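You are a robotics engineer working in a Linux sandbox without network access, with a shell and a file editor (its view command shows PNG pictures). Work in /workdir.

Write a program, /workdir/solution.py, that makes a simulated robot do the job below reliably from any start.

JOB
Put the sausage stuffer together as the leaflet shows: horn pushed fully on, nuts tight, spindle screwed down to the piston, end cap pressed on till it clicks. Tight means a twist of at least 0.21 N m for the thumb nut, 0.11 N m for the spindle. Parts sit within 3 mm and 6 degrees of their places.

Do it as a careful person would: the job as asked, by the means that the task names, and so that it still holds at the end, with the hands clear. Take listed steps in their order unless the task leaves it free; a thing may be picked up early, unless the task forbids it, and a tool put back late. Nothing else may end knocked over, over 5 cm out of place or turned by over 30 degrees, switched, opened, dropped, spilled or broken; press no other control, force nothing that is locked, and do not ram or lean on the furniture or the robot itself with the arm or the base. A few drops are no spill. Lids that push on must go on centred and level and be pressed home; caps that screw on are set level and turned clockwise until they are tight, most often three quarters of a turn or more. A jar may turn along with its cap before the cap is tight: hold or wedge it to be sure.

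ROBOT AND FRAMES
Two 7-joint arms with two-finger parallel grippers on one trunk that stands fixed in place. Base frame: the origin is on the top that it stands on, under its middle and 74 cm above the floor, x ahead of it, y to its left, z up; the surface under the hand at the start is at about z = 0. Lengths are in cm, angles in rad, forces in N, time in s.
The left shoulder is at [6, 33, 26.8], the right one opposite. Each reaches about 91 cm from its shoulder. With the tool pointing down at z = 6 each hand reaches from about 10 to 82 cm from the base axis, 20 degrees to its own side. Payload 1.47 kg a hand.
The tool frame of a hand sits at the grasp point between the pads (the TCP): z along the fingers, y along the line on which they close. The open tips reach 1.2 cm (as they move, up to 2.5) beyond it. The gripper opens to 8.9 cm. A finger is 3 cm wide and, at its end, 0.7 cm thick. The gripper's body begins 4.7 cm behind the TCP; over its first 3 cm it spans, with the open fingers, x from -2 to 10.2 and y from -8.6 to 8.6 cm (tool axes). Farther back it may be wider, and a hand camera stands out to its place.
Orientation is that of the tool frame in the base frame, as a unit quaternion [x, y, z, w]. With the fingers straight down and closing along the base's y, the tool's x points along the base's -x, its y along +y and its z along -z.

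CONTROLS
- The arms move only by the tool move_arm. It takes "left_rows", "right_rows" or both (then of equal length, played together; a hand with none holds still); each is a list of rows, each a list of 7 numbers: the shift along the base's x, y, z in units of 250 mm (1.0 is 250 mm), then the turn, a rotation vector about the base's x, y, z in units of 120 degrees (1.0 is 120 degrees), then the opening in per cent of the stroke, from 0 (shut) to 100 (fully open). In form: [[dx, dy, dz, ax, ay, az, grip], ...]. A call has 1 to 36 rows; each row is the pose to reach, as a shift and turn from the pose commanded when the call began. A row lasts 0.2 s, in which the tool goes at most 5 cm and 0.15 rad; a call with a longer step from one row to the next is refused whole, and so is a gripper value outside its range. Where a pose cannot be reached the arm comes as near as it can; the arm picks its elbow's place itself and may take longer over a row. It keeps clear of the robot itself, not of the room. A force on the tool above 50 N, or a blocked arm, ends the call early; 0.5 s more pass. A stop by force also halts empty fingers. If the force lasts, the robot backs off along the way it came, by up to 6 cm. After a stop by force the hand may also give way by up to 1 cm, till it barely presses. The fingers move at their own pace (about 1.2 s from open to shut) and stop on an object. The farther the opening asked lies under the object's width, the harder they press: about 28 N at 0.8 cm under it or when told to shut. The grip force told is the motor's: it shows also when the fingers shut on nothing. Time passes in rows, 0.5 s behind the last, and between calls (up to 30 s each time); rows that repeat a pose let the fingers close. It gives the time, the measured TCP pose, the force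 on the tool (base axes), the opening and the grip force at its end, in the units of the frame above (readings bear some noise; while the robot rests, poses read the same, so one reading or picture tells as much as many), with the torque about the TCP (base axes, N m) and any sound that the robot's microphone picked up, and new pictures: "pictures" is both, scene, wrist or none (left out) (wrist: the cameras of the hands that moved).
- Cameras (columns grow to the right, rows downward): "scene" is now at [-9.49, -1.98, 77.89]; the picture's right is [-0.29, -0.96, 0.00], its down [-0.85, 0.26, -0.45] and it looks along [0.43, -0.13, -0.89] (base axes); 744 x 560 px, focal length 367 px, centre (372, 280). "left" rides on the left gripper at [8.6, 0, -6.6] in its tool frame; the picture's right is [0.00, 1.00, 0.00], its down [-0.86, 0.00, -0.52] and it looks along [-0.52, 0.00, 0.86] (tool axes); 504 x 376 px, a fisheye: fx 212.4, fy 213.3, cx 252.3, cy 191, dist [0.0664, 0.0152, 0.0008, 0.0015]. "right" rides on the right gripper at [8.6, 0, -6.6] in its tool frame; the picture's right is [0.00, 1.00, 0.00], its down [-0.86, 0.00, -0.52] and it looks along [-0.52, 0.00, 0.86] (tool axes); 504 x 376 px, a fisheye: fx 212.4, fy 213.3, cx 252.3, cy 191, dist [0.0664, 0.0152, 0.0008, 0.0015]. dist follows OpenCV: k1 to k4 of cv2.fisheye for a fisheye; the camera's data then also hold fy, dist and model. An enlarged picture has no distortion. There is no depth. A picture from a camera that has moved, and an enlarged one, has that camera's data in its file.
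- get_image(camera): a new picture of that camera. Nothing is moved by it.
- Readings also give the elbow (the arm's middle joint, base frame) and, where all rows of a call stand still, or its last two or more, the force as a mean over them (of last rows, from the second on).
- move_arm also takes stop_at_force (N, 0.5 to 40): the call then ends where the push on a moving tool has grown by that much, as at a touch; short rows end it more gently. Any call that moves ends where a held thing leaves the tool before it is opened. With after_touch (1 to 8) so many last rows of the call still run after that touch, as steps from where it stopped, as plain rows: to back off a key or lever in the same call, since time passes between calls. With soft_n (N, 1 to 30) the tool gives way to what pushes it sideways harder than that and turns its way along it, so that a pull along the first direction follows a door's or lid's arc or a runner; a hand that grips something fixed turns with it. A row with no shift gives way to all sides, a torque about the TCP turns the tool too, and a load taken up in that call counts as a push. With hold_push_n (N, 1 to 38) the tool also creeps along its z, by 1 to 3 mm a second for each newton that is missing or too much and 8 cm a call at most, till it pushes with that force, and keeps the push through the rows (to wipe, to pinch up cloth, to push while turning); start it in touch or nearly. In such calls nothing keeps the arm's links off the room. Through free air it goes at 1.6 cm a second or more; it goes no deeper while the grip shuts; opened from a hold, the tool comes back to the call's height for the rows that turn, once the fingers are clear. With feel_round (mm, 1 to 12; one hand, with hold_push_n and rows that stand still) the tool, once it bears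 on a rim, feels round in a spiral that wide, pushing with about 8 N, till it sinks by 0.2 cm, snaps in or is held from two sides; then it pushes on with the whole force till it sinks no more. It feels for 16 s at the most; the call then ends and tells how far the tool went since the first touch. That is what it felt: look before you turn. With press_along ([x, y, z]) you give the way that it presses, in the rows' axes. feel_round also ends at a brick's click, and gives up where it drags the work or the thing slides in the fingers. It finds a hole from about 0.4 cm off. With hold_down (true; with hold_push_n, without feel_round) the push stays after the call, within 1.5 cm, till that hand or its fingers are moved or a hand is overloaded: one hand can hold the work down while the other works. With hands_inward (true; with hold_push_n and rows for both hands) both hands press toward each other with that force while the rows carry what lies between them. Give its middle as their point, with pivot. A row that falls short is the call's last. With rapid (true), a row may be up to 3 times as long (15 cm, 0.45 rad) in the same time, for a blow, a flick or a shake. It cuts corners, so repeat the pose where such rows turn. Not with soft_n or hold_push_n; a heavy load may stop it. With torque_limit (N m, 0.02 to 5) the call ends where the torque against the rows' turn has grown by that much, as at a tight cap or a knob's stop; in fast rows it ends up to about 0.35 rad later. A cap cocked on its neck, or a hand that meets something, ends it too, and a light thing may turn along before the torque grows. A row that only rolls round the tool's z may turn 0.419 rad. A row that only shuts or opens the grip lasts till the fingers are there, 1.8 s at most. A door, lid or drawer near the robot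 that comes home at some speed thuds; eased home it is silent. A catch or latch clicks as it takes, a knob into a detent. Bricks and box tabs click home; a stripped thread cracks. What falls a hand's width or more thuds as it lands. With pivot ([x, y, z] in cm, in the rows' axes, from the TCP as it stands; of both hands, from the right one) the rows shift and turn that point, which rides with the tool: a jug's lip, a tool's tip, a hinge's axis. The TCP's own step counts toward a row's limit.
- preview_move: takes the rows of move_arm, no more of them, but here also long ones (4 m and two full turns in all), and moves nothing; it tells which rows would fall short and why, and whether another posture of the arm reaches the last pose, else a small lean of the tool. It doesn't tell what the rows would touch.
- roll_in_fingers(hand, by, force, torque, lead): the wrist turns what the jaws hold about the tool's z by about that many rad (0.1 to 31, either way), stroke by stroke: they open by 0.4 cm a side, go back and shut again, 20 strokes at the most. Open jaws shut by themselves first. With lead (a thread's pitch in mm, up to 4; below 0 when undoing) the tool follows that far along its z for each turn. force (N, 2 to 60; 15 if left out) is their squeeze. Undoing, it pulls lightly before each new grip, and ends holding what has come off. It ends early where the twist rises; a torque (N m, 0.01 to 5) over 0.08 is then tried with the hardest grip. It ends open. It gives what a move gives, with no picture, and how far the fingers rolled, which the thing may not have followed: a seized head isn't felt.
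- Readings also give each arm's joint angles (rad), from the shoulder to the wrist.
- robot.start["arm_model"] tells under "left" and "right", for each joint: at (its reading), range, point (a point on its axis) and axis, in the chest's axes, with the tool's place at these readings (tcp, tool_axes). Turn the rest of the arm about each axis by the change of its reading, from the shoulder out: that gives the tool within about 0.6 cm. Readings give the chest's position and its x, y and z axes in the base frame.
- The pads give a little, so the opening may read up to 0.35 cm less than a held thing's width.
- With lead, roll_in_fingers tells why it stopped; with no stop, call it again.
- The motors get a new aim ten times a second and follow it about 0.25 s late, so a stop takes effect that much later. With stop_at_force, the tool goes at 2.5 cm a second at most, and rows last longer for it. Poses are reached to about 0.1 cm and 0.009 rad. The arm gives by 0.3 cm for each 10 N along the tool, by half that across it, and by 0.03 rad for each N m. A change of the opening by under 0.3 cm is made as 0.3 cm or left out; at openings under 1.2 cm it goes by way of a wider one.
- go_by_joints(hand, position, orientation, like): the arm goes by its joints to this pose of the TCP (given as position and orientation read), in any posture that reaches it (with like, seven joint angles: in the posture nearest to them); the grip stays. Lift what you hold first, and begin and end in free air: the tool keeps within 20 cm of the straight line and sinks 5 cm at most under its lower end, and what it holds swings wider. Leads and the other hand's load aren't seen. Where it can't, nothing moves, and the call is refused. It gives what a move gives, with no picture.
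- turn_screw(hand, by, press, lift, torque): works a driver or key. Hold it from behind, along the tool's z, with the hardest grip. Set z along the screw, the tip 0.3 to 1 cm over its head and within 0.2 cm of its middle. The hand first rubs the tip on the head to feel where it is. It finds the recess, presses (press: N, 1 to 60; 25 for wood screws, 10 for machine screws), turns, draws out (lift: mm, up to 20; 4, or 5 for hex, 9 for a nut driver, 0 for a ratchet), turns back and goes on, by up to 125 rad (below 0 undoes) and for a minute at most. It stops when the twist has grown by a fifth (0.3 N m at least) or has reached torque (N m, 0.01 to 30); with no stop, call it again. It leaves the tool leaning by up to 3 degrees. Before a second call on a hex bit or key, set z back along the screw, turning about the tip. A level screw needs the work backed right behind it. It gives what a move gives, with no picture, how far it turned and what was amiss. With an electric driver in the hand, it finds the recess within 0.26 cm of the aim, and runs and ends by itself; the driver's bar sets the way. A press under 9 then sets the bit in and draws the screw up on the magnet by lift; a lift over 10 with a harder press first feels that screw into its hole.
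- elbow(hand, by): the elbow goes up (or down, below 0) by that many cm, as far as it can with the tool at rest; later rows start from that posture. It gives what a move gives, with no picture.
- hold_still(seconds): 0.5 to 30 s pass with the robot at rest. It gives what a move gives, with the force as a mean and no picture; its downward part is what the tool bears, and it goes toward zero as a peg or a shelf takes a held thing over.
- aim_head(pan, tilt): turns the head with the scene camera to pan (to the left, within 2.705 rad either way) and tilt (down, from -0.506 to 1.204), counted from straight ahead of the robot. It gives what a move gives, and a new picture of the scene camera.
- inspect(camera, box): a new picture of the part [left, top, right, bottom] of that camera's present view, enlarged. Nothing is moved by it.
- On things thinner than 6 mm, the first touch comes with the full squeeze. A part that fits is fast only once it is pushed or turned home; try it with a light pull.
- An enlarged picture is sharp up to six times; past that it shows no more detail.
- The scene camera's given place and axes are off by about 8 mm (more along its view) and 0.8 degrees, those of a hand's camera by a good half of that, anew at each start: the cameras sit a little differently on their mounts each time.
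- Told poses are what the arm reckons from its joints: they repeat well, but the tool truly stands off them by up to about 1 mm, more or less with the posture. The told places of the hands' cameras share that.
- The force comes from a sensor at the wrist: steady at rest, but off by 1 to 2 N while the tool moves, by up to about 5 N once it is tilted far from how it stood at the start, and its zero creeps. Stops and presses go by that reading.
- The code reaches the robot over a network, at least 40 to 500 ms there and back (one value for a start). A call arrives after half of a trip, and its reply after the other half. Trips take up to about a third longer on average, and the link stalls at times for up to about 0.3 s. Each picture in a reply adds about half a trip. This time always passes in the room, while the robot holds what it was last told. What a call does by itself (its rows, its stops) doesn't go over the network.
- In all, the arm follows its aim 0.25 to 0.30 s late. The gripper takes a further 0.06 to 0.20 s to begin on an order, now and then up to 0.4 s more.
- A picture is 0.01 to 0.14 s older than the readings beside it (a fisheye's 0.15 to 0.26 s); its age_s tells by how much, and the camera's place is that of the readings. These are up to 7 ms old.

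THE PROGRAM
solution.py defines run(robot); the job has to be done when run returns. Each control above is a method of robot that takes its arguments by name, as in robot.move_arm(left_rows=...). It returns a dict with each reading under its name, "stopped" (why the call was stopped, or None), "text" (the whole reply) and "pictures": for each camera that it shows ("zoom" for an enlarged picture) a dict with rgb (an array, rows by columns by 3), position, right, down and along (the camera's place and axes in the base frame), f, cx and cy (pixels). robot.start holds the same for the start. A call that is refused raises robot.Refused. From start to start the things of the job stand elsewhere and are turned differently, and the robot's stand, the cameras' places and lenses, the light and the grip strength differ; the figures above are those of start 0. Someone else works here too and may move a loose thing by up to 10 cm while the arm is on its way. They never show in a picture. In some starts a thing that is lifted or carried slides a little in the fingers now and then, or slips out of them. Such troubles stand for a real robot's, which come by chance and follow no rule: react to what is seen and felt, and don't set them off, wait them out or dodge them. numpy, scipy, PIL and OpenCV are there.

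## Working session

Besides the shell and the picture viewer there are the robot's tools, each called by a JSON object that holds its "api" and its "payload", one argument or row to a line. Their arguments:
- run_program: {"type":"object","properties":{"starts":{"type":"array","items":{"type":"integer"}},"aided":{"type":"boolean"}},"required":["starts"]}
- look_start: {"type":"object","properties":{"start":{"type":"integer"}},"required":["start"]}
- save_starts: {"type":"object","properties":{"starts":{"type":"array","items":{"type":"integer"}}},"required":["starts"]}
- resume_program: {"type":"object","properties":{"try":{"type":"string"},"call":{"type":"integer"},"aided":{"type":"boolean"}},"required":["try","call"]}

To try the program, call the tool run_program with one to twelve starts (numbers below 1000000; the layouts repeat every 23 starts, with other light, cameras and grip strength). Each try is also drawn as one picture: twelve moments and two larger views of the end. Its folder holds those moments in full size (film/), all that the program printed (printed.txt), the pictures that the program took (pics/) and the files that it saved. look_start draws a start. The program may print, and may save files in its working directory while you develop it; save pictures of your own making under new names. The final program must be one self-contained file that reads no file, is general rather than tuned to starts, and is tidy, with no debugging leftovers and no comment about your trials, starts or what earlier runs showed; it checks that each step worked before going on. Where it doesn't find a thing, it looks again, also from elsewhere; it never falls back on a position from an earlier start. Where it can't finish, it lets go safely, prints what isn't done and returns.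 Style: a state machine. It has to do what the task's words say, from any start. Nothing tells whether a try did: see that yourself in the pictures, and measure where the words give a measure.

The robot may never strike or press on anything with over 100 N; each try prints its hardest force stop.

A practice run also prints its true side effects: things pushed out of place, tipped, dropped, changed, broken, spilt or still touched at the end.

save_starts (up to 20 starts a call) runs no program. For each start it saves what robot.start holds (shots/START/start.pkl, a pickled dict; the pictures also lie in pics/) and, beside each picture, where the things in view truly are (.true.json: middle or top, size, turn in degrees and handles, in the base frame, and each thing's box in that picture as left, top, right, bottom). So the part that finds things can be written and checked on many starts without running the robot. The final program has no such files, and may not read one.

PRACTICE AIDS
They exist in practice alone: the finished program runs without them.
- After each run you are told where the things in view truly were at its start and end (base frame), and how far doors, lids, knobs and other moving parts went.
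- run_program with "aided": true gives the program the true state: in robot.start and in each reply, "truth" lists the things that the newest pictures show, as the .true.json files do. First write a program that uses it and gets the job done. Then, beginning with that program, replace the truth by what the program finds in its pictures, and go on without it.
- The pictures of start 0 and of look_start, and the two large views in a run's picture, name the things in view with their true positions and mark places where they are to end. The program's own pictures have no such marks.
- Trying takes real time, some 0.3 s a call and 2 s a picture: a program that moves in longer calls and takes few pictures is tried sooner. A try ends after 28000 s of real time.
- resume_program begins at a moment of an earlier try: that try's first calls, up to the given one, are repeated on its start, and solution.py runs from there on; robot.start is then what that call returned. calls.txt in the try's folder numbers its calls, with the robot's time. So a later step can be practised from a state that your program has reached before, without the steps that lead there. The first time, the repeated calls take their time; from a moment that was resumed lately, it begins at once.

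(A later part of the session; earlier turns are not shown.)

```bash
cd /workdir; cat src/e_arm.py src/f_scene.py
```

```text
# ---------------------------------------------------------------------- arms

class Trouble(Exception):
    """A step did not go as planned."""


SWIVELS = vec(0.0, -0.35, 0.35, -0.7, 0.7, -1.1, 1.1)
MAST = [drum(4.2, 0, 62), drum(6.0, 0, 2), box((-16, 2), (-8, 8), (62, 90))]
CRUISE = 13.0
UNDER_CRUISE = box((-150, 150), (-150, 150), (-10, CRUISE - 2.5))
LEAST_SAFETY = 0.5


class Arm:
    """Readings, clearance and motion of one arm. A safety is a clearance in units of the one that is wanted."""

    def __init__(self, cell, name):
        start = cell.robot.start
        self.cell, self.name = cell, name
        self.chain = Chain(start["arm_model"][name], np.array(start["chest position"]), 1 if name == "right" else -1)
        self.read(start)
        self.grip = self.opening
        self.load = np.zeros((0, 4))
        self.lens = start["pictures"][name]
        self.eye = self.tool.inverse() @ Picture(self.lens).told
        self.mount = np.zeros(6)

    def read(self, reply):
        def get(key):
            return np.array(reply[f"{self.name}_{key}"])
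        self.tool = Pose(get("position"), Rotation.from_quat(get("orientation")).as_matrix())
        self.q, self.force = get("joint angles"), get("ft_force")
        self.opening, self.squeeze = float(get("opening")), float(get("grip_force"))

    @property
    def other(self):
        return self.cell.arms["left" if self.name == "right" else "right"]

    @property
    def camera(self):
        return (self.tool @ self.eye).nudged(self.mount)

    def in_tool(self):
        return np.concatenate([gripper_balls(self.opening), self.load])

    def body(self, q=None):
        return joined(self.chain.balls(self.q[None] if q is None else q, self.in_tool()))

    def swept(self, postures, opening):
        """The room that the arm takes in all of these postures."""
        centres, radii = joined(self.chain.balls(postures, gripper_balls(opening)))
        return centres.reshape(1, -1, 3), np.tile(radii, len(centres))

    def column(self):
        """The part of the arm that no posture moves aside."""
        centres, radii = self.body()
        return centres[:, :6], radii[:6]

    def safety(self, q, in_tool, things, other, margin):
        """How safe each posture is; the hand wants `margin` from the things."""
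        near, middle, hand = self.chain.balls(q, in_tool)
        centres, radii = joined([(near[0][:, 5:], near[1][5:]), middle, hand])
        upper_arm, forearm = (middle[0][:, :2], middle[1][:2]), (middle[0][:, -2:], middle[1][-2:])
        return np.min([
            gap_between(hand, joined([near, upper_arm])) / 2.0,
            gap_between(forearm, near) / 1.0,
            gap_between((centres, radii), other) / 2.0,
            (self.cell.room.distance(centres) - radii).min(1) / 2.0,
            (things.distance(hand[0]) - hand[1]).min(1) / margin,
            (self.chain.slack(q) - 0.01) / 0.08], 0)

    def rate(self, ways, opening, solids, spin=False, beside=None):
        """For each way (a few tool poses in a row) its cost and its best postures; no way through costs inf.
        With `spin`, the hand also has to be free to roll all round at the last pose; `beside` is the room that
        the other arm takes meanwhile."""
        keys = np.array([np.r_[way[0].p, way[-1].p, way[-1].R.ravel()] for way in ways]).round(3) + 0.0
        _, first, same = np.unique(keys, axis=0, return_index=True, return_inverse=True)
        ways, same = [ways[i] for i in first], same.ravel()

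        def stacked(k):
            return (np.repeat([way[k].p for way in ways], len(SWIVELS), 0),
                    np.repeat([way[k].R for way in ways], len(SWIVELS), 0))

        q, found = self.chain.postures(*stacked(0), np.tile(SWIVELS, len(ways)))
        postures = [q]
        for k in range(1, len(ways[0])):
            q, reached = self.chain.solve(q, *stacked(k), rounds=7)
            postures.append(q)
            found &= reached
        rolled = [np.c_[q[:, :6], np.full(len(q), roll)] for roll in np.linspace(-2.9, 2.9, 12)] if spin else []
        surroundings = gripper_balls(opening), Solids(solids), beside or self.other.column(), 0.8
        safety = np.where(found, 1.5, 0.0)
        for q in postures[::-1] + rolled:
            alive = safety >= LEAST_SAFETY
            if alive.any():
                safety[alive] = np.minimum(safety[alive], self.safety(q[alive], *surroundings))
        cost = 10 * (1.5 - safety) + np.abs(postures[0][:, 2]) + 0.2 * np.abs(postures[0] - self.q).sum(1)
        cost = np.where(safety >= LEAST_SAFETY, cost, np.inf).reshape(len(ways), -1)
        best = cost.argmin(1) + np.arange(len(ways)) * len(SWIVELS)
        leaning = np.array([PI - way[-1].tilt for way in ways])
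        return (cost.min(1) + 6 * leaning)[same], np.stack(postures, 1)[best][same]

    def parks(self):
        """Postures that hold the hand high over the arm's own foot."""
        return np.array([[azimuth, lean, 0, bend, 0, 2.0, self.q[6].clip(-2.8, 2.8)]
                         for azimuth in np.linspace(-2.8, 2.8, 17) for lean, bend in ((-0.9, 2.0), (-0.4, 1.0))])

    def route(self, goal, solids):
        """A list of postures that leads to the goal, high over the table and clear of everything."""
        surroundings = self.in_tool(), Solids(solids + [UNDER_CRUISE]), self.other.body(), 2.5
        ends = np.array([self.q, goal])
        at_ends = self.safety(ends, *surroundings)

        def clear(q):
            wanted = at_ends - 0.15 + 0.7 * np.abs(q[:, None] - ends).max(2)
            return self.safety(q, *surroundings) >= np.minimum(wanted.min(1), 1.0)

        def passable(a, b):
            return clear(np.linspace(a, b, 2 + int(np.abs(b - a).max() / 0.03))).all()

        if passable(*ends):
            return ends
        dice = np.random.default_rng(self.cell.calls)
        shares = dice.uniform(-0.3, 1.3, (500, 3)).clip(0, 1)[:, [0, 1, 1, 1, 1, 1, 2]]
        bends = dice.normal(size=(500, 3)) * dice.uniform(0.05, 0.6, (500, 1))
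        nodes = ends[0] + shares * (ends[1] - ends[0]) + bends @ vec([1, 0, 0, 0, 0, 0, 0], [0, 1, 0, 0, 0, -1, 0],
                                                                     [0, 0, 0, 1, 0, -1, 0])
        nodes = np.concatenate([ends, nodes[clear(nodes)][:250]])
        lengths = np.linalg.norm((nodes[:, None] - nodes) * vec(1, 1, 1, 1, 1, 1, 0.3), axis=2)
        lengths += 0.3 * lengths ** 2 * (lengths > 1.5) + 0.25
        tried = set()
        for _ in range(600):
            before = dijkstra(lengths, indices=0, return_predecessors=True)[1]
            path = [1]
            while path[0] > 0:
                path.insert(0, before[path[0]])
            if path[0] < 0:
                break
            for a, b in zip(path, path[1:]):
                if (a, b) not in tried and not passable(nodes[a], nodes[b]):
                    lengths[a, b] = lengths[b, a] = 0
                    break
                tried.add((a, b))
            else:
                return nodes[path]
        raise Trouble(f"the {self.name} arm finds no clear route")

    def follow(self, route):
        """Goes through a route by joints, in legs short enough to be taken as they are planned."""
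        for a, b in zip(route, route[1:]):
            change = np.abs(b - a)
            legs = int(np.ceil(max(change[:6].max() / 0.8, change[6] / 2.4))) if change.max() > 2e-3 else 0
            for q in np.linspace(a, b, legs + 1)[1:]:
                tool = self.chain.pose(q)
                reply = self.cell.call("go_by_joints", hand=self.name, position=tool.p.tolist(), like=q.tolist(),
                                       orientation=Rotation.from_matrix(tool.R).as_quat().tolist())
                if reply["stopped"] or np.abs(self.q - q).max() > 0.5:
                    raise Trouble(f"the {self.name} arm left its route: {reply['stopped']}")

    def go(self, goal, solids):
        self.follow(self.route(goal, solids))

    def park(self, solids, other_postures=None):
        """Parks where the arm hides little of the table and leaves room for these postures of the other arm."""
        q = self.parks()
        safety = self.safety(q, self.in_tool(), Solids(solids), self.other.column(), 2.5)
        body = self.body(q)
        cost = 0.3 * np.abs(q - self.q).sum(1) + 10 * np.maximum(1.5 - safety, 0)
        if other_postures is None:
            cost += 20 * screened(self.cell.head, self.cell.spots, body).mean(1)
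        else:
            needed = self.other.swept(other_postures, STROKE)
            cost += 3 * np.maximum(6 - gap_between((body[0][:, 6:], body[1][6:]), needed), 0)
        for index in np.argsort(cost)[:3]:
            try:
                route = self.route(q[index], solids)
            except Trouble:
                continue
            if np.abs(q[index] - self.q).max() > 0.1:
                self.follow(route)
            return
        raise Trouble(f"the {self.name} arm cannot get out of the way")

    def rows(self, tool, step=3.0, rest=0):
        """The move_arm rows that lead straight to a pose, `step` cm a row, and stay there for `rest` rows."""
        shift, spin = tool.p - self.tool.p, turn_of(tool.R @ self.tool.R.T)
        count = min(int(np.ceil(max(1, np.linalg.norm(shift) / step, np.linalg.norm(spin) / 0.12))), 36 - rest)
        grip = float(np.clip(100 * self.grip / STROKE, 0, 100))
        return [[*(share * shift / 25).tolist(), *(share * spin / (2 * PI / 3)).tolist(), grip]
                for share in np.minimum(np.arange(1, count + rest + 1) / count, 1)]

    def move(self, tool, step=3.0, rest=0, **options):
        return self.cell.call("move_arm", **{f"{self.name}_rows": self.rows(tool, step, rest)}, **options)

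    def settle_at(self, tool, step=2.0):
        """Goes to a pose as exactly as the arm can."""
        for _ in range(3):
            stopped = self.move(tool, step, rest=1)["stopped"]
            miss = np.abs(self.tool.p - tool.p).max()
            if stopped or miss < 0.045:
                break
        if stopped or miss > 0.2:
            raise Trouble(f"the {self.name} hand is {miss:.1f} cm off its aim: {stopped}")

    def rise(self):
        """Takes the hand, and what it holds, straight up to the cruising height."""
        self.move(self.tool.shifted(max(CRUISE - lowest(self.tool, self.in_tool()), 5.0) * UP), rest=1)

    def press(self, way, force, rows=5, **options):
        """Creeps this way until it pushes with the force."""
        return self.cell.call("move_arm", **{f"{self.name}_rows": self.rows(self.tool, rest=rows)},
                              hold_push_n=force, press_along=way.tolist(), **options)

    def drive(self, way, force, depth):
        """Pushes this way in small steps that give way to the sides, up to a force or a depth, and eases off again.
        Gives the force reached and the sounds heard."""
        start, unloaded, asked, told = self.tool.p, self.force, np.zeros(3), ""
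        for _ in range(70):
            push = (unloaded - self.force) @ way
            aside = self.force - unloaded + push * way
            if push > force or (self.tool.p - start) @ way > depth:
                break
            step = 0.12 * way * (np.linalg.norm(aside) < 4) + 0.015 * aside
            told += self.move(self.tool.shifted(step), rest=1)["text"]
            asked += step
        self.move(self.tool.shifted(self.tool.p - start - asked), 0.4, rest=1)
        return push, told

        self.grip = opening
        self.move(self.tool)

    def look(self, points):
        """An enlarged picture of the hand's camera that takes in these points."""
        pixels = lens_pixels(self.lens, self.camera.inverse() @ points)
        size = np.array(self.lens["rgb"].shape[1::-1])
        low = np.clip(pixels.min(0) - 2, 0, size - 12)
        high = np.clip(pixels.max(0) + 2, low + 12, size)
        reply = self.cell.robot.inspect(camera=self.name, box=[int(v) for v in (*low, *high)])
        return Picture(reply["pictures"]["zoom"], self.mount)

    def screens(self):
        return placed(self.tool, gripper_screens(self.opening))


class Cell:
    """The robot with its two arms, and the table and walls around it."""

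    def __init__(self, robot):
        self.robot, self.calls = robot, 0
        self.arms = {name: Arm(self, name) for name in HANDS}
        self.head = np.array(robot.start["pictures"]["scene"]["position"])
        self.table = self.room = self.spots = None

    def call(self, control, **arguments):
        self.calls += 1
        try:
            reply = getattr(self.robot, control)(**arguments)
        except self.robot.Refused as refusal:
            raise Trouble(f"{control} was refused: {refusal}") from refusal
        for arm in self.arms.values():
            arm.read(reply)
        return reply

    def rest(self):
        """Lets the arms and the pictures catch up."""
        self.call("hold_still", seconds=0.5)

    def set_table(self, table):
        """Walls stand at the table's back and right, a counter with things on it at its left."""
        depth, width = TABLE_HALF
        self.table = table
        self.room = Solids(MAST + placed(table, [box((depth, 200), (-200, 200), (0, 300)),
                                                 box((-200, 200), (-200, -width), (0, 300))]))
        self.counter = placed(table, [box((-depth, depth), (width + 3, 200), (0, 26))])
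        spots = table @ level_grid(np.arange(3 - depth, depth, 3.0), np.arange(3 - width, width, 3.0)).reshape(-1, 3)
        feet = [arm.chain.foot for arm in self.arms.values()] + [vec(0, 0, 0)]
        self.spots = spots[(spots[:, 0] > -3) & np.all([np.linalg.norm(spots - foot, axis=1) > 7 for foot in feet], 0)]


# --------------------------------------------------------------------- scene

def tint(rgb):
    """Colour without brightness: the logarithms of red and of blue against green."""
    logs = np.log(rgb + 4)
    return np.stack([logs[..., 0] - logs[..., 1], logs[..., 2] - logs[..., 1]], -1)


def find_table(picture):
    """The pose of the table top: the rectangle of its size that covers the most wood."""
    ahead = picture.project(level_grid(np.arange(8.0, 42), np.arange(-30.0, 30)))
    wood = np.median(tint(sample(picture.smooth, ahead)), (0, 1))
    is_wood = (np.linalg.norm(tint(picture.smooth) - wood, axis=2) < 0.15).astype(np.float32)
    grid, best = level_grid(np.arange(-100.0, 130), np.arange(-130.0, 130)), (0.4, None)
    for yaw in np.radians(np.arange(-80, 81)):
        points = Pose.flat(0, 0, 0, yaw) @ grid
        pixels = picture.project(points)
        cover = cv2.blur(sample(is_wood, pixels) * picture.inside(pixels),
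                         tuple(int(2 * half) for half in TABLE_HALF[::-1]), borderType=cv2.BORDER_CONSTANT)
        if cover.max() > best[0]:
            best = cover.max(), Pose.flat(*points.reshape(-1, 3)[cover.argmax()], yaw)
    if best[1] is None:
        raise Trouble("the table doesn't show")
    return best[1]


class Scene:
    """Where the things are, as far as that is known, and the search for those that aren't."""

    def __init__(self, cell):
        self.cell = cell
        self.poses = {}
        self.lost = set(SHAPES)
        self.rides_on = {"horn": "rest", "spindle": "rest"}
        self.anchored = False

    def solids(self, *skip):
        return [solid for name, pose in self.poses.items() if name not in skip
                for solid in placed(pose, SHAPES[name].solids)]

    def missing(self):
        return bool(self.lost)

    def forget(self, name):
        self.lost.add(self.rides_on.get(name, name))

    def move(self, name, pose):
        """Sets a thing's pose; what it stands on and what stands on that go along."""
        carrier, change = self.rides_on.get(name, name), pose @ self.poses[name].inverse()
        for other in self.poses:
            if self.rides_on.get(other, other) == carrier:
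                self.poses[other] = change @ self.poses[other]

    def lift(self, name):
        self.rides_on.pop(name, None)

    def mount(self, name, pose):
        self.poses[name], self.rides_on[name] = pose, "base"

    def anchor(self, base):
        """Takes the base's exact pose; the first time, its error also corrects all else that the head saw."""
        if not self.anchored:
            error = base.p - self.poses["base"].p
            self.poses = {name: pose.shifted(error) for name, pose in self.poses.items()}
        self.anchored = True
        self.move("base", base)

    def free_spots(self, name):
        """Spots on the table, near the base, with room for a part and the hand round it."""
        cell = self.cell
        spots, size = cell.spots, np.linalg.norm(SHAPES[name].bounds()[:, :2], axis=1).max()
        room = np.minimum(Solids(self.solids(name)).distance(spots + UP), cell.room.distance(spots) - 10) - size
        edge = np.min(TABLE_HALF - np.abs(cell.table.inverse() @ spots)[:, :2], 1) - size
        reach = np.array([np.linalg.norm(spots - arm.chain.foot, axis=1) for arm in cell.arms.values()])
        awkward = np.maximum(7 - room, 0) + np.maximum(np.abs(reach - 44) - 19, 0).sum(0)
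        cost = np.linalg.norm(spots - self.poses["base"].p, axis=1) + 5 * awkward
        cost[(room < 2.5) | (edge < 4)] = np.inf
        return spots[np.argsort(cost)[:12]]

    def overview(self):
        """The head's view of the whole table, pieced together from enlarged pictures."""
        whole = self.cell.call("aim_head", pan=0.0, tilt=1.2)["pictures"]["scene"]
        self.cell.head = np.array(whole["position"])
        picture, zoom = Picture(whole), 3
        pixels = picture.project(np.concatenate([self.cell.spots, self.cell.spots + 12 * UP]))
        low, high = np.maximum(pixels.min(0) - 10, 0), np.minimum(pixels.max(0) + 10, picture.size)
        tile = (picture.size / zoom).astype(int)
        rgb = cv2.resize(picture.rgb, None, fx=zoom, fy=zoom)
        centre = (picture.centre + 0.5) * zoom - 0.5
        for corner in product(*(np.linspace(a, max(a, b - side), int(np.ceil((b - a) / (side - 4))))
                                for a, b, side in zip(low, high, tile))):
            corner = np.minimum(corner, picture.size - tile).astype(int)
            part = Picture(self.cell.robot.inspect(camera="scene", box=np.r_[corner, corner + tile].tolist())
                           ["pictures"]["zoom"])
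            scale = zoom * picture.f / part.f
            cv2.warpAffine(part.rgb, np.c_[scale * np.eye(2), centre - scale * part.centre], rgb.shape[1::-1], rgb,
                           borderMode=cv2.BORDER_TRANSPARENT)
        return Picture({**whole, "rgb": rgb, "f": zoom * whole["f"], "cx": zoom * whole["cx"], "cy": zoom * whole["cy"]})

    def clear_view(self):
        cell = self.cell
        if cell.table is None:
            whole = cell.call("aim_head", pan=0.0, tilt=1.2)["pictures"]["scene"]
            cell.head = np.array(whole["position"])
            cell.set_table(find_table(Picture(whole)))
        for arm in cell.arms.values():
            arm.park(self.solids() + cell.counter + ([] if self.poses else [box((-150, 150), (-150, 150), (0, 24))]))
```

```bash
cd /workdir; head -c 29000 src/g_job.py
```

```text
# ----------------------------------------------------------------------- job

SEEN = 0.4          # least share of an outline that a picture has to bear out
SEATED = 0.2
TRIES = 6


class Job:
    """The state machine. Each state is a method that returns the next state, or raises Trouble."""

    def __init__(self, robot):
        self.cell = Cell(robot)
        self.scene = Scene(self.cell)
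        self.todo = list(STEPS)
        self.calibrated = []
        self.arm = None
        self.grasp = None       # the tool's pose in the part's frame
        self.direct = False     # whether that grasp can put the part on
        self.held = None        # the part's pose in the tool frame while the hand has it
        self.seat = None        # where the part is to end
        self.engaged = False    # whether the part is on its partner
        self.bracing = False    # whether the other hand is on the barrel
        self.troubles = self.relays = 0

    def run(self, state=None):
        state = state or self.survey
        while state:
            try:
                state = state()
            except Trouble as trouble:
                print(f"{self.step.name if self.todo else 'the end'}: {trouble}")
                self.troubles += 1
                state = self.recover if self.troubles < TRIES else self.give_up

    @property
    def step(self):
        return self.todo[0]

    @property
    def back(self):
        return self.seat.R @ self.step.back

    def obstacles(self, *skip):
        return self.scene.solids(*skip) + self.cell.counter

    # ---- looking with a hand's camera

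    def screens(self, *skip):
        return self.scene.solids(*skip) + self.arm.screens() + (self.arm.other.screens() if self.bracing else [])

    def see(self, shape, poses, skip, spread, radius, axes=LEVEL):
        """Looks for a shape near these poses; gives where it is and how well the picture bears that out."""
        screens, eye = self.screens(*skip), self.arm.camera.p
        points = poses[0] @ shape.outline(poses[0].inverse() @ eye)[0]
        points = points[~hidden(points, eye, screens + placed(poses[0], shape.solids))]
        if len(points) < 6:
            return poses[0], 0.0
        margins = np.r_[0.5 * np.eye(3), (radius + 0.3) * axes]
        picture = self.arm.look((points[:, None] + np.r_[margins, -margins]).reshape(-1, 3))
        return max((fit(shape, search(picture, shape, [pose], radius, screens, axes)[0], [picture], spread, screens)
                    for pose in poses), key=lambda result: result[1])

    def see_lying(self, radius):
        """Measures where the part lies; it is lost if it doesn't show within `radius` of where it was."""
        step = self.step
        pose = self.scene.poses[step.name]
        turns = radius * vec(0, -0.03, 0.03, -0.06, 0.06, -0.09, 0.09) if len(step.alike) < 6 else (0,)
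        found, support = self.see(step.shape, [Pose(pose.p, turn(yaw * UP) @ pose.R) for yaw in turns], [step.name],
                                  (0.5, 0.5, 0, 0, 0, 0.1 * (len(turns) > 1)), radius)
        if support < SEEN + 0.1:
            self.scene.forget(step.name)
            raise Trouble("it isn't where it was")
        self.scene.move(step.name, found)

    def see_load(self):
        """Finds how the part sits in the fingers; it may have slid or swung there."""
        arm, step = self.arm, self.step
        self.check_grip()
        pads = Pose((0, 0, finger_reach(step.width) - 0.4))
        shape = Group([(step.shape, pads.inverse() @ self.held)])
        found, support = self.see(shape, [arm.tool @ pads], [step.name], (0.2, 0.1, 0.02, 0.005, 0.03, 0.03),
                                  0.15, arm.tool.R.T[2:])
        if support < SEEN + 0.2:
            poses = [arm.tool @ pads @ Pose(R=turn(vec(0, swing, 0))) for swing in (0, -0.1, 0.1, -0.2, 0.2, -0.3, 0.3)]
            slid = self.see(shape, poses, [step.name], (0.3, 0.1, 0.3, 0.005, 0.1, 0.03), 1.5, arm.tool.R.T[::2])
            if slid[1] > support + 0.15:
                found, support = slid
        if support < SEEN:
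            raise Trouble("it doesn't show in the fingers")
        self.hold(arm.tool.inverse() @ found @ pads.inverse() @ self.held)

    def partners(self):
        """The partners' edges round the place where the part goes on, and that place."""
        step = self.step
        mouth = self.seat.shifted(step.entry * self.back)
        radius = 14 if step.standoff > 10 else np.abs(step.shape.bounds()).max(0)[:2].min() + 6
        return Group([(SHAPES[name], mouth.inverse() @ self.scene.poses[name]) for name in step.partners], radius), mouth

    def see_seat(self, radius=0.5):
        """Measures the partners anew; tells whether they show."""
        shape, mouth = self.partners()
        found, support = self.see(shape, [mouth], self.step.partners, (0.3, 0.3, 0.02, 0, 0, 0.02), radius)
        if support >= SEEN:
            change = found @ mouth.inverse()
            self.seat = change @ self.seat
            for name in self.step.partners:
                self.scene.poses[name] = change @ self.scene.poses[name]
        return support >= SEEN

    def see_on_seat(self, short, radius):
        """How far short of its seat the part shows, looked for within `radius` of `short`; None if it doesn't show."""
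        step = self.step
        spread = np.r_[np.maximum(0.5 * np.abs(step.back), 0.05 + step.play), 0, 0, step.play / 5]
        poses = [self.seat.shifted(short * self.back) @ Pose.flat(0, 0, 0, yaw) for yaw in {0, step.play / 7, -step.play / 7}]
        found, support = self.see(step.shape, poses, [step.name], spread, radius, UP[None] if step.back[2] else LEVEL)
        if support < SEEN:
            return None
        self.scene.poses[step.name] = found
        return (found.p - self.seat.p) @ self.back

    def viewpoint(self):
        """The tool's pose near the seat in which the held part hides the least of its partners."""
        step, (shape, mouth) = self.step, self.partners()

        def shown(tool):
            eye = (tool @ self.arm.eye).nudged(self.arm.mount).p
            screens = (self.scene.solids(step.name) + placed(tool, gripper_screens(step.width))
                       + placed(tool @ self.held, step.shape.solids))
            return np.sum(~hidden(mouth @ shape.outline(mouth.inverse() @ eye)[0], eye, screens))

        return max((self.aim(short, step.aside) for short in np.linspace(step.standoff, step.entry + 1, 6)), key=shown)

    # ---- the hand and its load

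    def hold(self, held):
        step = self.step
        self.held = held
        low, high = step.shape.bounds()[[0, -1]]
        lattice = np.array(list(product(*np.linspace(low, high, 3).T)))
        self.arm.load = np.c_[held @ lattice, np.full(len(lattice), 0.3)]
        self.scene.poses[step.name] = self.arm.tool @ held

    def holds(self):
        return abs(self.arm.opening - self.step.width) < 0.45 and self.arm.squeeze > 5

    def check_grip(self):
        if not self.holds():
            raise Trouble(f"the fingers don't hold it (they are {self.arm.opening:.1f} cm apart)")

    def let_go(self):
        self.held, self.arm.load = None, np.zeros((0, 4))
        self.arm.set_grip(self.step.width + self.step.slack)

    def unbrace(self):
        if self.bracing:
            helper = self.arm.other
            helper.move(helper.tool.shifted(1.5 * UP))
            helper.move(helper.tool @ Pose((0, 0, -7)), rest=1)
            self.bracing = False

    def aim(self, short, aside=0.0):
        """The tool's pose that has the held part this far short of its seat."""
        return self.seat.shifted(short * self.back) @ Pose((0, aside, 0)) @ self.held.inverse()

    def short(self):
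        return ((self.arm.tool @ self.held).p - self.seat.p) @ self.back

    # ---- planning

    def rate_taking(self, arm, grasps):
        tools = [self.scene.poses[self.step.name] @ grasp for grasp in grasps]
        cost, postures = arm.rate([[tool.shifted(CRUISE * UP), tool.shifted(1.2 * UP)] for tool in tools],
                                  self.step.width + 2, self.obstacles(self.step.name))
        cost[[lowest(tool, gripper_balls(self.step.width + 2)) < 0.05 for tool in tools]] = np.inf
        return cost + [abs(grasp.p[0]) * (len(self.step.ends) > 1) for grasp in grasps], postures

    def rate_putting(self, arm, grasps):
        """For each grasp the cost of the best way round to put the part on, its postures and that seat."""
        step = self.step
        seats = [self.scene.poses[step.partners[0]] @ Pose(step.seat) @ alike for alike in step.alike]
        back = seats[0].R @ step.back
        lift = max(CRUISE - seats[0].p[2] - step.standoff * back[2] - step.shape.bounds()[0, 2], 0)
        stages = (step.aside, step.standoff * back + lift * UP), (step.aside, step.standoff * back), (0, 1.2 * UP)
        cost, postures = arm.rate([[(seat @ Pose((0, aside, 0)) @ grasp).shifted(shift) for aside, shift in stages]
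                                   for grasp in grasps for seat in seats],
                                  step.width + step.slack, self.obstacles(step.name), spin=step.pitch > 0)
        best = cost.reshape(len(grasps), -1).argmin(1)
        rows = np.arange(len(grasps)) * len(seats) + best
        return cost[rows], postures[rows], [seats[i] for i in best]

    def rate_bracing(self, arm, postures):
        """The other hand's cheapest way to hold the barrel while `arm` is in these postures."""
        step = self.step
        tools = [self.scene.poses["barrel"] @ brace for brace in BRACES]
        cost, holds = arm.other.rate([[tool @ Pose((0, 0, -back)) for back in (8, 4, 0)] for tool in tools],
                                     0, self.obstacles("barrel", step.name),
                                     beside=arm.swept(postures, step.width + step.slack))
        return cost.min(), holds[cost.argmin()], tools[cost.argmin()]

    def choose(self, direct):
        """The cheapest hand and grasp, and the postures that it needs; `direct`: it also has to put the part on."""
        grasps, options = self.step.grasps(direct), []
        for arm in self.cell.arms.values():
            cost, postures = self.rate_taking(arm, grasps)
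            usable = np.flatnonzero(np.isfinite(cost))
            cost, postures = cost[usable], postures[usable]
            if direct and len(usable):
                more, then, _ = self.rate_putting(arm, [grasps[i] for i in usable])
                cost, postures = cost + more, np.concatenate([postures, then], 1)
            options += [(c, arm, grasps[i], q) for c, i, q in zip(cost, usable, postures)]
        least, best = np.inf, None
        for cost, arm, grasp, postures in sorted(options, key=lambda option: option[0]):
            if direct and self.step.braced and cost + 2 < least:
                cost += self.rate_bracing(arm, postures[2:])[0] - 2
            elif best:
                break
            if cost < least:
                least, best = cost, (arm, grasp, postures)
        return best

    def travel(self, postures, *skip):
        """Parks the other arm clear of these postures and goes to the first of them."""
        self.arm.other.park(self.obstacles(*skip), postures)
        self.arm.go(postures[0], self.obstacles(*skip))

    # ---- states

    def survey(self):
        self.scene.find(self.held and self.step.name)
        return self.calibrate if len(self.calibrated) < 2 else self.carry if self.held else self.approach

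    def calibrate(self):
        """Finds how a hand's camera sits on its mount, from four views of the base with only the wrist rolled."""
        arm = self.arm = next(arm for arm in self.cell.arms.values() if arm.name not in self.calibrated)
        base = self.scene.poses["base"]
        spots = [base @ vec(x, y, 22) for x, y in ((0, 4.5), (0, 0), (4, 4.5), (-4, 4.5), (0, 9), (0, -5))]
        tools = [tool_down(spot, yaw) for spot in spots for yaw in (0, PI)]
        cost, postures = arm.rate([[tool] for tool in tools], STROKE, self.obstacles(), spin=True)
        if not np.isfinite(cost.min()):
            raise Trouble(f"the {arm.name} hand can't get over the base")
        postures = np.repeat(postures[np.argmin(cost + 0.3 * np.arange(len(cost)))], 4, 0)
        postures[:, 6] = np.linspace(2.3, -2.3, 4) * (1 if arm.q[6] > 0 else -1)
        self.travel(postures)
        pictures = []
        for posture in postures:
            arm.follow([arm.q, posture])
            self.cell.rest()
            if not pictures:
                base, support = self.see(BASE, [base @ Pose.flat(0, 0, 0, yaw) for yaw in (0, -0.04, 0.04, -0.08, 0.08)],
                                         ["base"], (1, 1, 0.5, 0.01, 0.01, 0.05), 3.0)
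                if support < SEEN:
                    self.scene.forget("base")
                    raise Trouble("the base isn't where it was")
                base = Pose.flat(*base.p[:2], 0, base.yaw)
            pictures.append(arm.look(base @ BASE.outline(50 * UP)[0]))

        def unpack(x):
            return base.nudged(x[:6]), [picture.told.nudged(x[6:]) for picture in pictures]

        x, support = adjust(BASE, pictures, unpack, (1, 1, 0, 0.003, 0.003, 0.05, 0.5, 0.5, 0.7, 0.007, 0.007, 0.007),
                            (30, 20, 14, 8, 5, 3, 2.5, 2.5), self.scene.solids("base"))
        if support < SEEN + 0.15:
            raise Trouble(f"the {arm.name} camera's views of the base don't agree")
        arm.mount = x[6:]
        base = unpack(x)[0]
        self.scene.anchor(Pose.flat(*base.p[:2], 0, base.yaw))
        self.calibrated.append(arm.name)
        return self.calibrate if len(self.calibrated) < 2 else self.approach

    def approach(self):
        """Chooses hand and grasp, goes over the part and measures where it lies."""
        step = self.step
        if self.scene.missing():
            return self.survey
        choice = self.choose(direct=True)
        self.direct = choice is not None
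        if not self.direct and step.lies:
            choice = self.choose(direct=False)
        if not choice:
            raise Trouble("neither hand can take it")
        self.arm, self.grasp, postures = choice
        self.arm.set_grip(step.width + 2)
        self.travel(postures)
        self.cell.rest()
        self.see_lying(1.6)
        if not np.isfinite(self.rate_taking(self.arm, [self.grasp])[0][0]):
            raise Trouble("it lies too badly for this grasp")
        return self.take

    def take(self):
        arm, step = self.arm, self.step
        arm.move(self.scene.poses[step.name] @ self.grasp @ Pose((0, 0, -3.5)), rest=2, stop_at_force=8)
        self.see_lying(0.5)
        self.grip_at(self.scene.poses[step.name] @ self.grasp)
        self.scene.lift(step.name)
        arm.move(arm.tool.shifted(CRUISE * UP), 2.0)
        self.check_grip()
        return self.carry if self.direct else self.set_down

    def grip_at(self, tool):
        arm, step = self.arm, self.step
        reply = arm.move(tool, 1.0, rest=1, stop_at_force=8)
        if np.linalg.norm(arm.tool.p - tool.p) > 0.3:
            raise Trouble(f"the hand doesn't get down to it: {reply['stopped']}")
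        arm.set_grip(step.shut)
        self.check_grip()
        held = arm.tool.inverse() @ self.scene.poses[step.name]
        self.hold(held.shifted(-(held @ (self.grasp.p * vec(1, 0, 0) * (len(step.ends) > 1) + vec(0, step.along, 0)))[1]
                               * vec(0, 1, 0)))

    def set_down(self):
        """Lays the part on a free spot, from where it can be taken in a better way."""
        arm, step = self.arm, self.step
        self.relays += 1
        if self.relays > 3:
            raise Trouble("no grasp brings it to its seat")
        goals = [Pose(spot) @ spin @ step.lies for spot in self.scene.free_spots(step.name) for spin in spins(8)]
        alike = min(step.alike, key=lambda alike: PI - (alike @ self.held.inverse()).tilt)
        cost, postures = arm.rate([[(goal @ alike @ self.held.inverse()).shifted(up * UP) for up in (CRUISE, 1.2)]
                                   for goal in goals], step.width + step.slack, self.obstacles(step.name))
        if not np.isfinite(cost.min()):
            raise Trouble("there is no free spot for it")
        goal = goals[cost.argmin()]
        self.travel(postures[cost.argmin()], step.name)
        self.cell.rest()
        self.see_load()
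        tool = goal @ alike @ self.held.inverse()
        arm.move(tool.shifted(1.5 * UP))
        arm.move(tool.shifted(-0.5 * UP), 0.2, stop_at_force=3)
        self.let_go()
        self.scene.poses[step.name] = goal
        arm.rise()
        return self.approach

    def carry(self):
        arm, step = self.arm, self.step
        cost, postures, seats = self.rate_putting(arm, [self.held.inverse()])
        if not np.isfinite(cost[0] + (self.rate_bracing(arm, postures[0])[0] if step.braced else 0)):
            if step.lies:
                return self.set_down
            raise Trouble("the hand can't bring it to its seat")
        self.seat = seats[0]
        self.travel(postures[0], step.name)
        return self.brace if step.braced else self.align

    def brace(self):
        """The other hand holds the barrel down, with its closed fingers on the rim."""
        helper = self.arm.other
        _, postures, tool = self.rate_bracing(self.arm, self.rate_putting(self.arm, [self.held.inverse()])[1][0])
        helper.set_grip(0)
        helper.go(postures[0], self.obstacles(self.step.name))
        self.bracing = True
        helper.move(tool.shifted(0.6 * UP), 1.0, rest=1, stop_at_force=8)
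        helper.press(-UP, 25, rows=8, hold_down=True)
        if abs(helper.tool.p[2] - tool.p[2]) > 0.8 or helper.force[2] < 12:
            raise Trouble("the other hand doesn't bear on the barrel's rim")
        return self.align

    def align(self):
        """Looks at the part and at its seat from close by, and brings the part just short of its partner."""
        arm, step = self.arm, self.step
        arm.move(self.aim(step.standoff, step.aside), 2.0)
        arm.move(self.viewpoint(), 2.0, rest=2)
        self.see_load()
        if not self.see_seat():
            self.scene.forget("base")
            raise Trouble(f"the {step.partners[0]} isn't where it was")
        arm.settle_at(self.aim(step.entry + 0.4))
        self.check_grip()
        return self.insert

    def insert(self):
        """Slides the part on, down to its seat or the start of its thread, and drives a push fit home."""
        arm, step = self.arm, self.step
        self.engaged = True
        if step.press:
            print(arm.drive(-self.back, step.press, self.short() + 0.8)[0])
        else:
            depth = self.short() - step.travel + 0.3 + 0.03 * step.push
            arm.move(arm.tool.shifted(-depth * self.back), 0.25, rest=1, stop_at_force=step.push, soft_n=1.5)
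            self.check_grip()
            if self.short() > step.travel + SEATED:
                arm.press(-self.back, 8, feel_round=3)
        self.cell.rest()
        self.see_load()
        if self.short() > step.travel + SEATED:
            raise Trouble(f"it sticks {self.short() - step.travel:.1f} cm short")
        return self.screw if step.pitch else self.release

    def screw(self):
        arm, step = self.arm, self.step
        axis = arm.tool @ (self.held @ vec(0, 0, step.tip) * vec(1, 0, 1))
        short = self.short()
        self.let_go()
        for _ in range(5):
            height = self.seat.p[2] + short + step.tip + finger_reach(step.width)
            arm.settle_at(tool_down((*axis[:2], height), tool_yaw(arm.tool)))
            before = arm.tool.p[2]
            reply = self.cell.call("roll_in_fingers", hand=arm.name, lead=10 * step.pitch, torque=step.torque,
                                   by=min(31.0, 2 * PI * (max(short, 0) + 0.15) / step.pitch))
            arm.grip = arm.opening
            self.cell.rest()
            short = self.see_on_seat(short + arm.tool.p[2] - before, 1.0)
            if short is None:
                raise Trouble("it doesn't show on its thread")
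            if reply["stopped"] and "torque" in reply["stopped"] and short < SEATED:
                return self.release
        raise Trouble(f"it doesn't come tight, {short:.1f} cm short")

    def release(self):
        """Lets go, draws back and checks that the part sits where it should."""
        step = self.step
        self.let_go()
        self.arm.rise()
        short = self.see_on_seat(0.0, 1.2)
        if short is None or short > SEATED + step.play:
            raise Trouble("it doesn't sit on its seat")
        self.unbrace()
        self.scene.mount(step.name, self.seat)
        if step.name == "spindle":
            self.turn_spindle_frame()
        self.todo.pop(0)
        self.troubles, self.relays, self.engaged = 0, 0, False
        return self.approach if self.todo else self.finish

    def turn_spindle_frame(self):
        """Lays the spindle's x through the corner of its hexagon that points most nearly along the base's x."""
        place, yaw = self.scene.poses["spindle"].p, self.scene.poses["base"].yaw
        poses = [Pose.flat(*place, yaw + k * PI / 30) for k in (0, -1, 1, -2, 2, -3, 3, -4, 4, 5)]
        found, support = self.see(HEX, poses, ["spindle"], (0.05, 0.05, 0, 0, 0, 0.1), 0.12)
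        self.scene.poses["spindle"] = Pose.flat(*place, found.yaw if support > SEEN else yaw)

    def recover(self):
        """Draws back from whatever went wrong, and goes on from where the part now is."""
        if self.arm is None:
            return self.survey
        if self.engaged and not self.held:
            return self.give_up
        if self.held and self.holds():
            if self.seat and np.linalg.norm((self.arm.tool @ self.held).p - self.seat.p) < self.step.standoff:
                self.arm.move(self.arm.tool.shifted((self.step.standoff - self.short()) * self.back), 1.0)
            self.engaged = False
            self.unbrace()
            self.arm.rise()
            return self.survey if self.scene.missing() else self.carry
        if self.held:
            self.scene.forget(self.step.name)
        if self.arm.opening < self.step.width + 0.5:
            self.let_go()
        self.unbrace()
        self.arm.rise()
        return self.survey if len(self.calibrated) < 2 else self.approach

    def give_up(self):
        print("Not done:", ", ".join(step.name for step in self.todo))
        return None

    def finish(self):
        self.arm.park(self.obstacles())
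        print("The sausage stuffer is put together.")
        return None


def run(robot):
    Job(robot).run()
```

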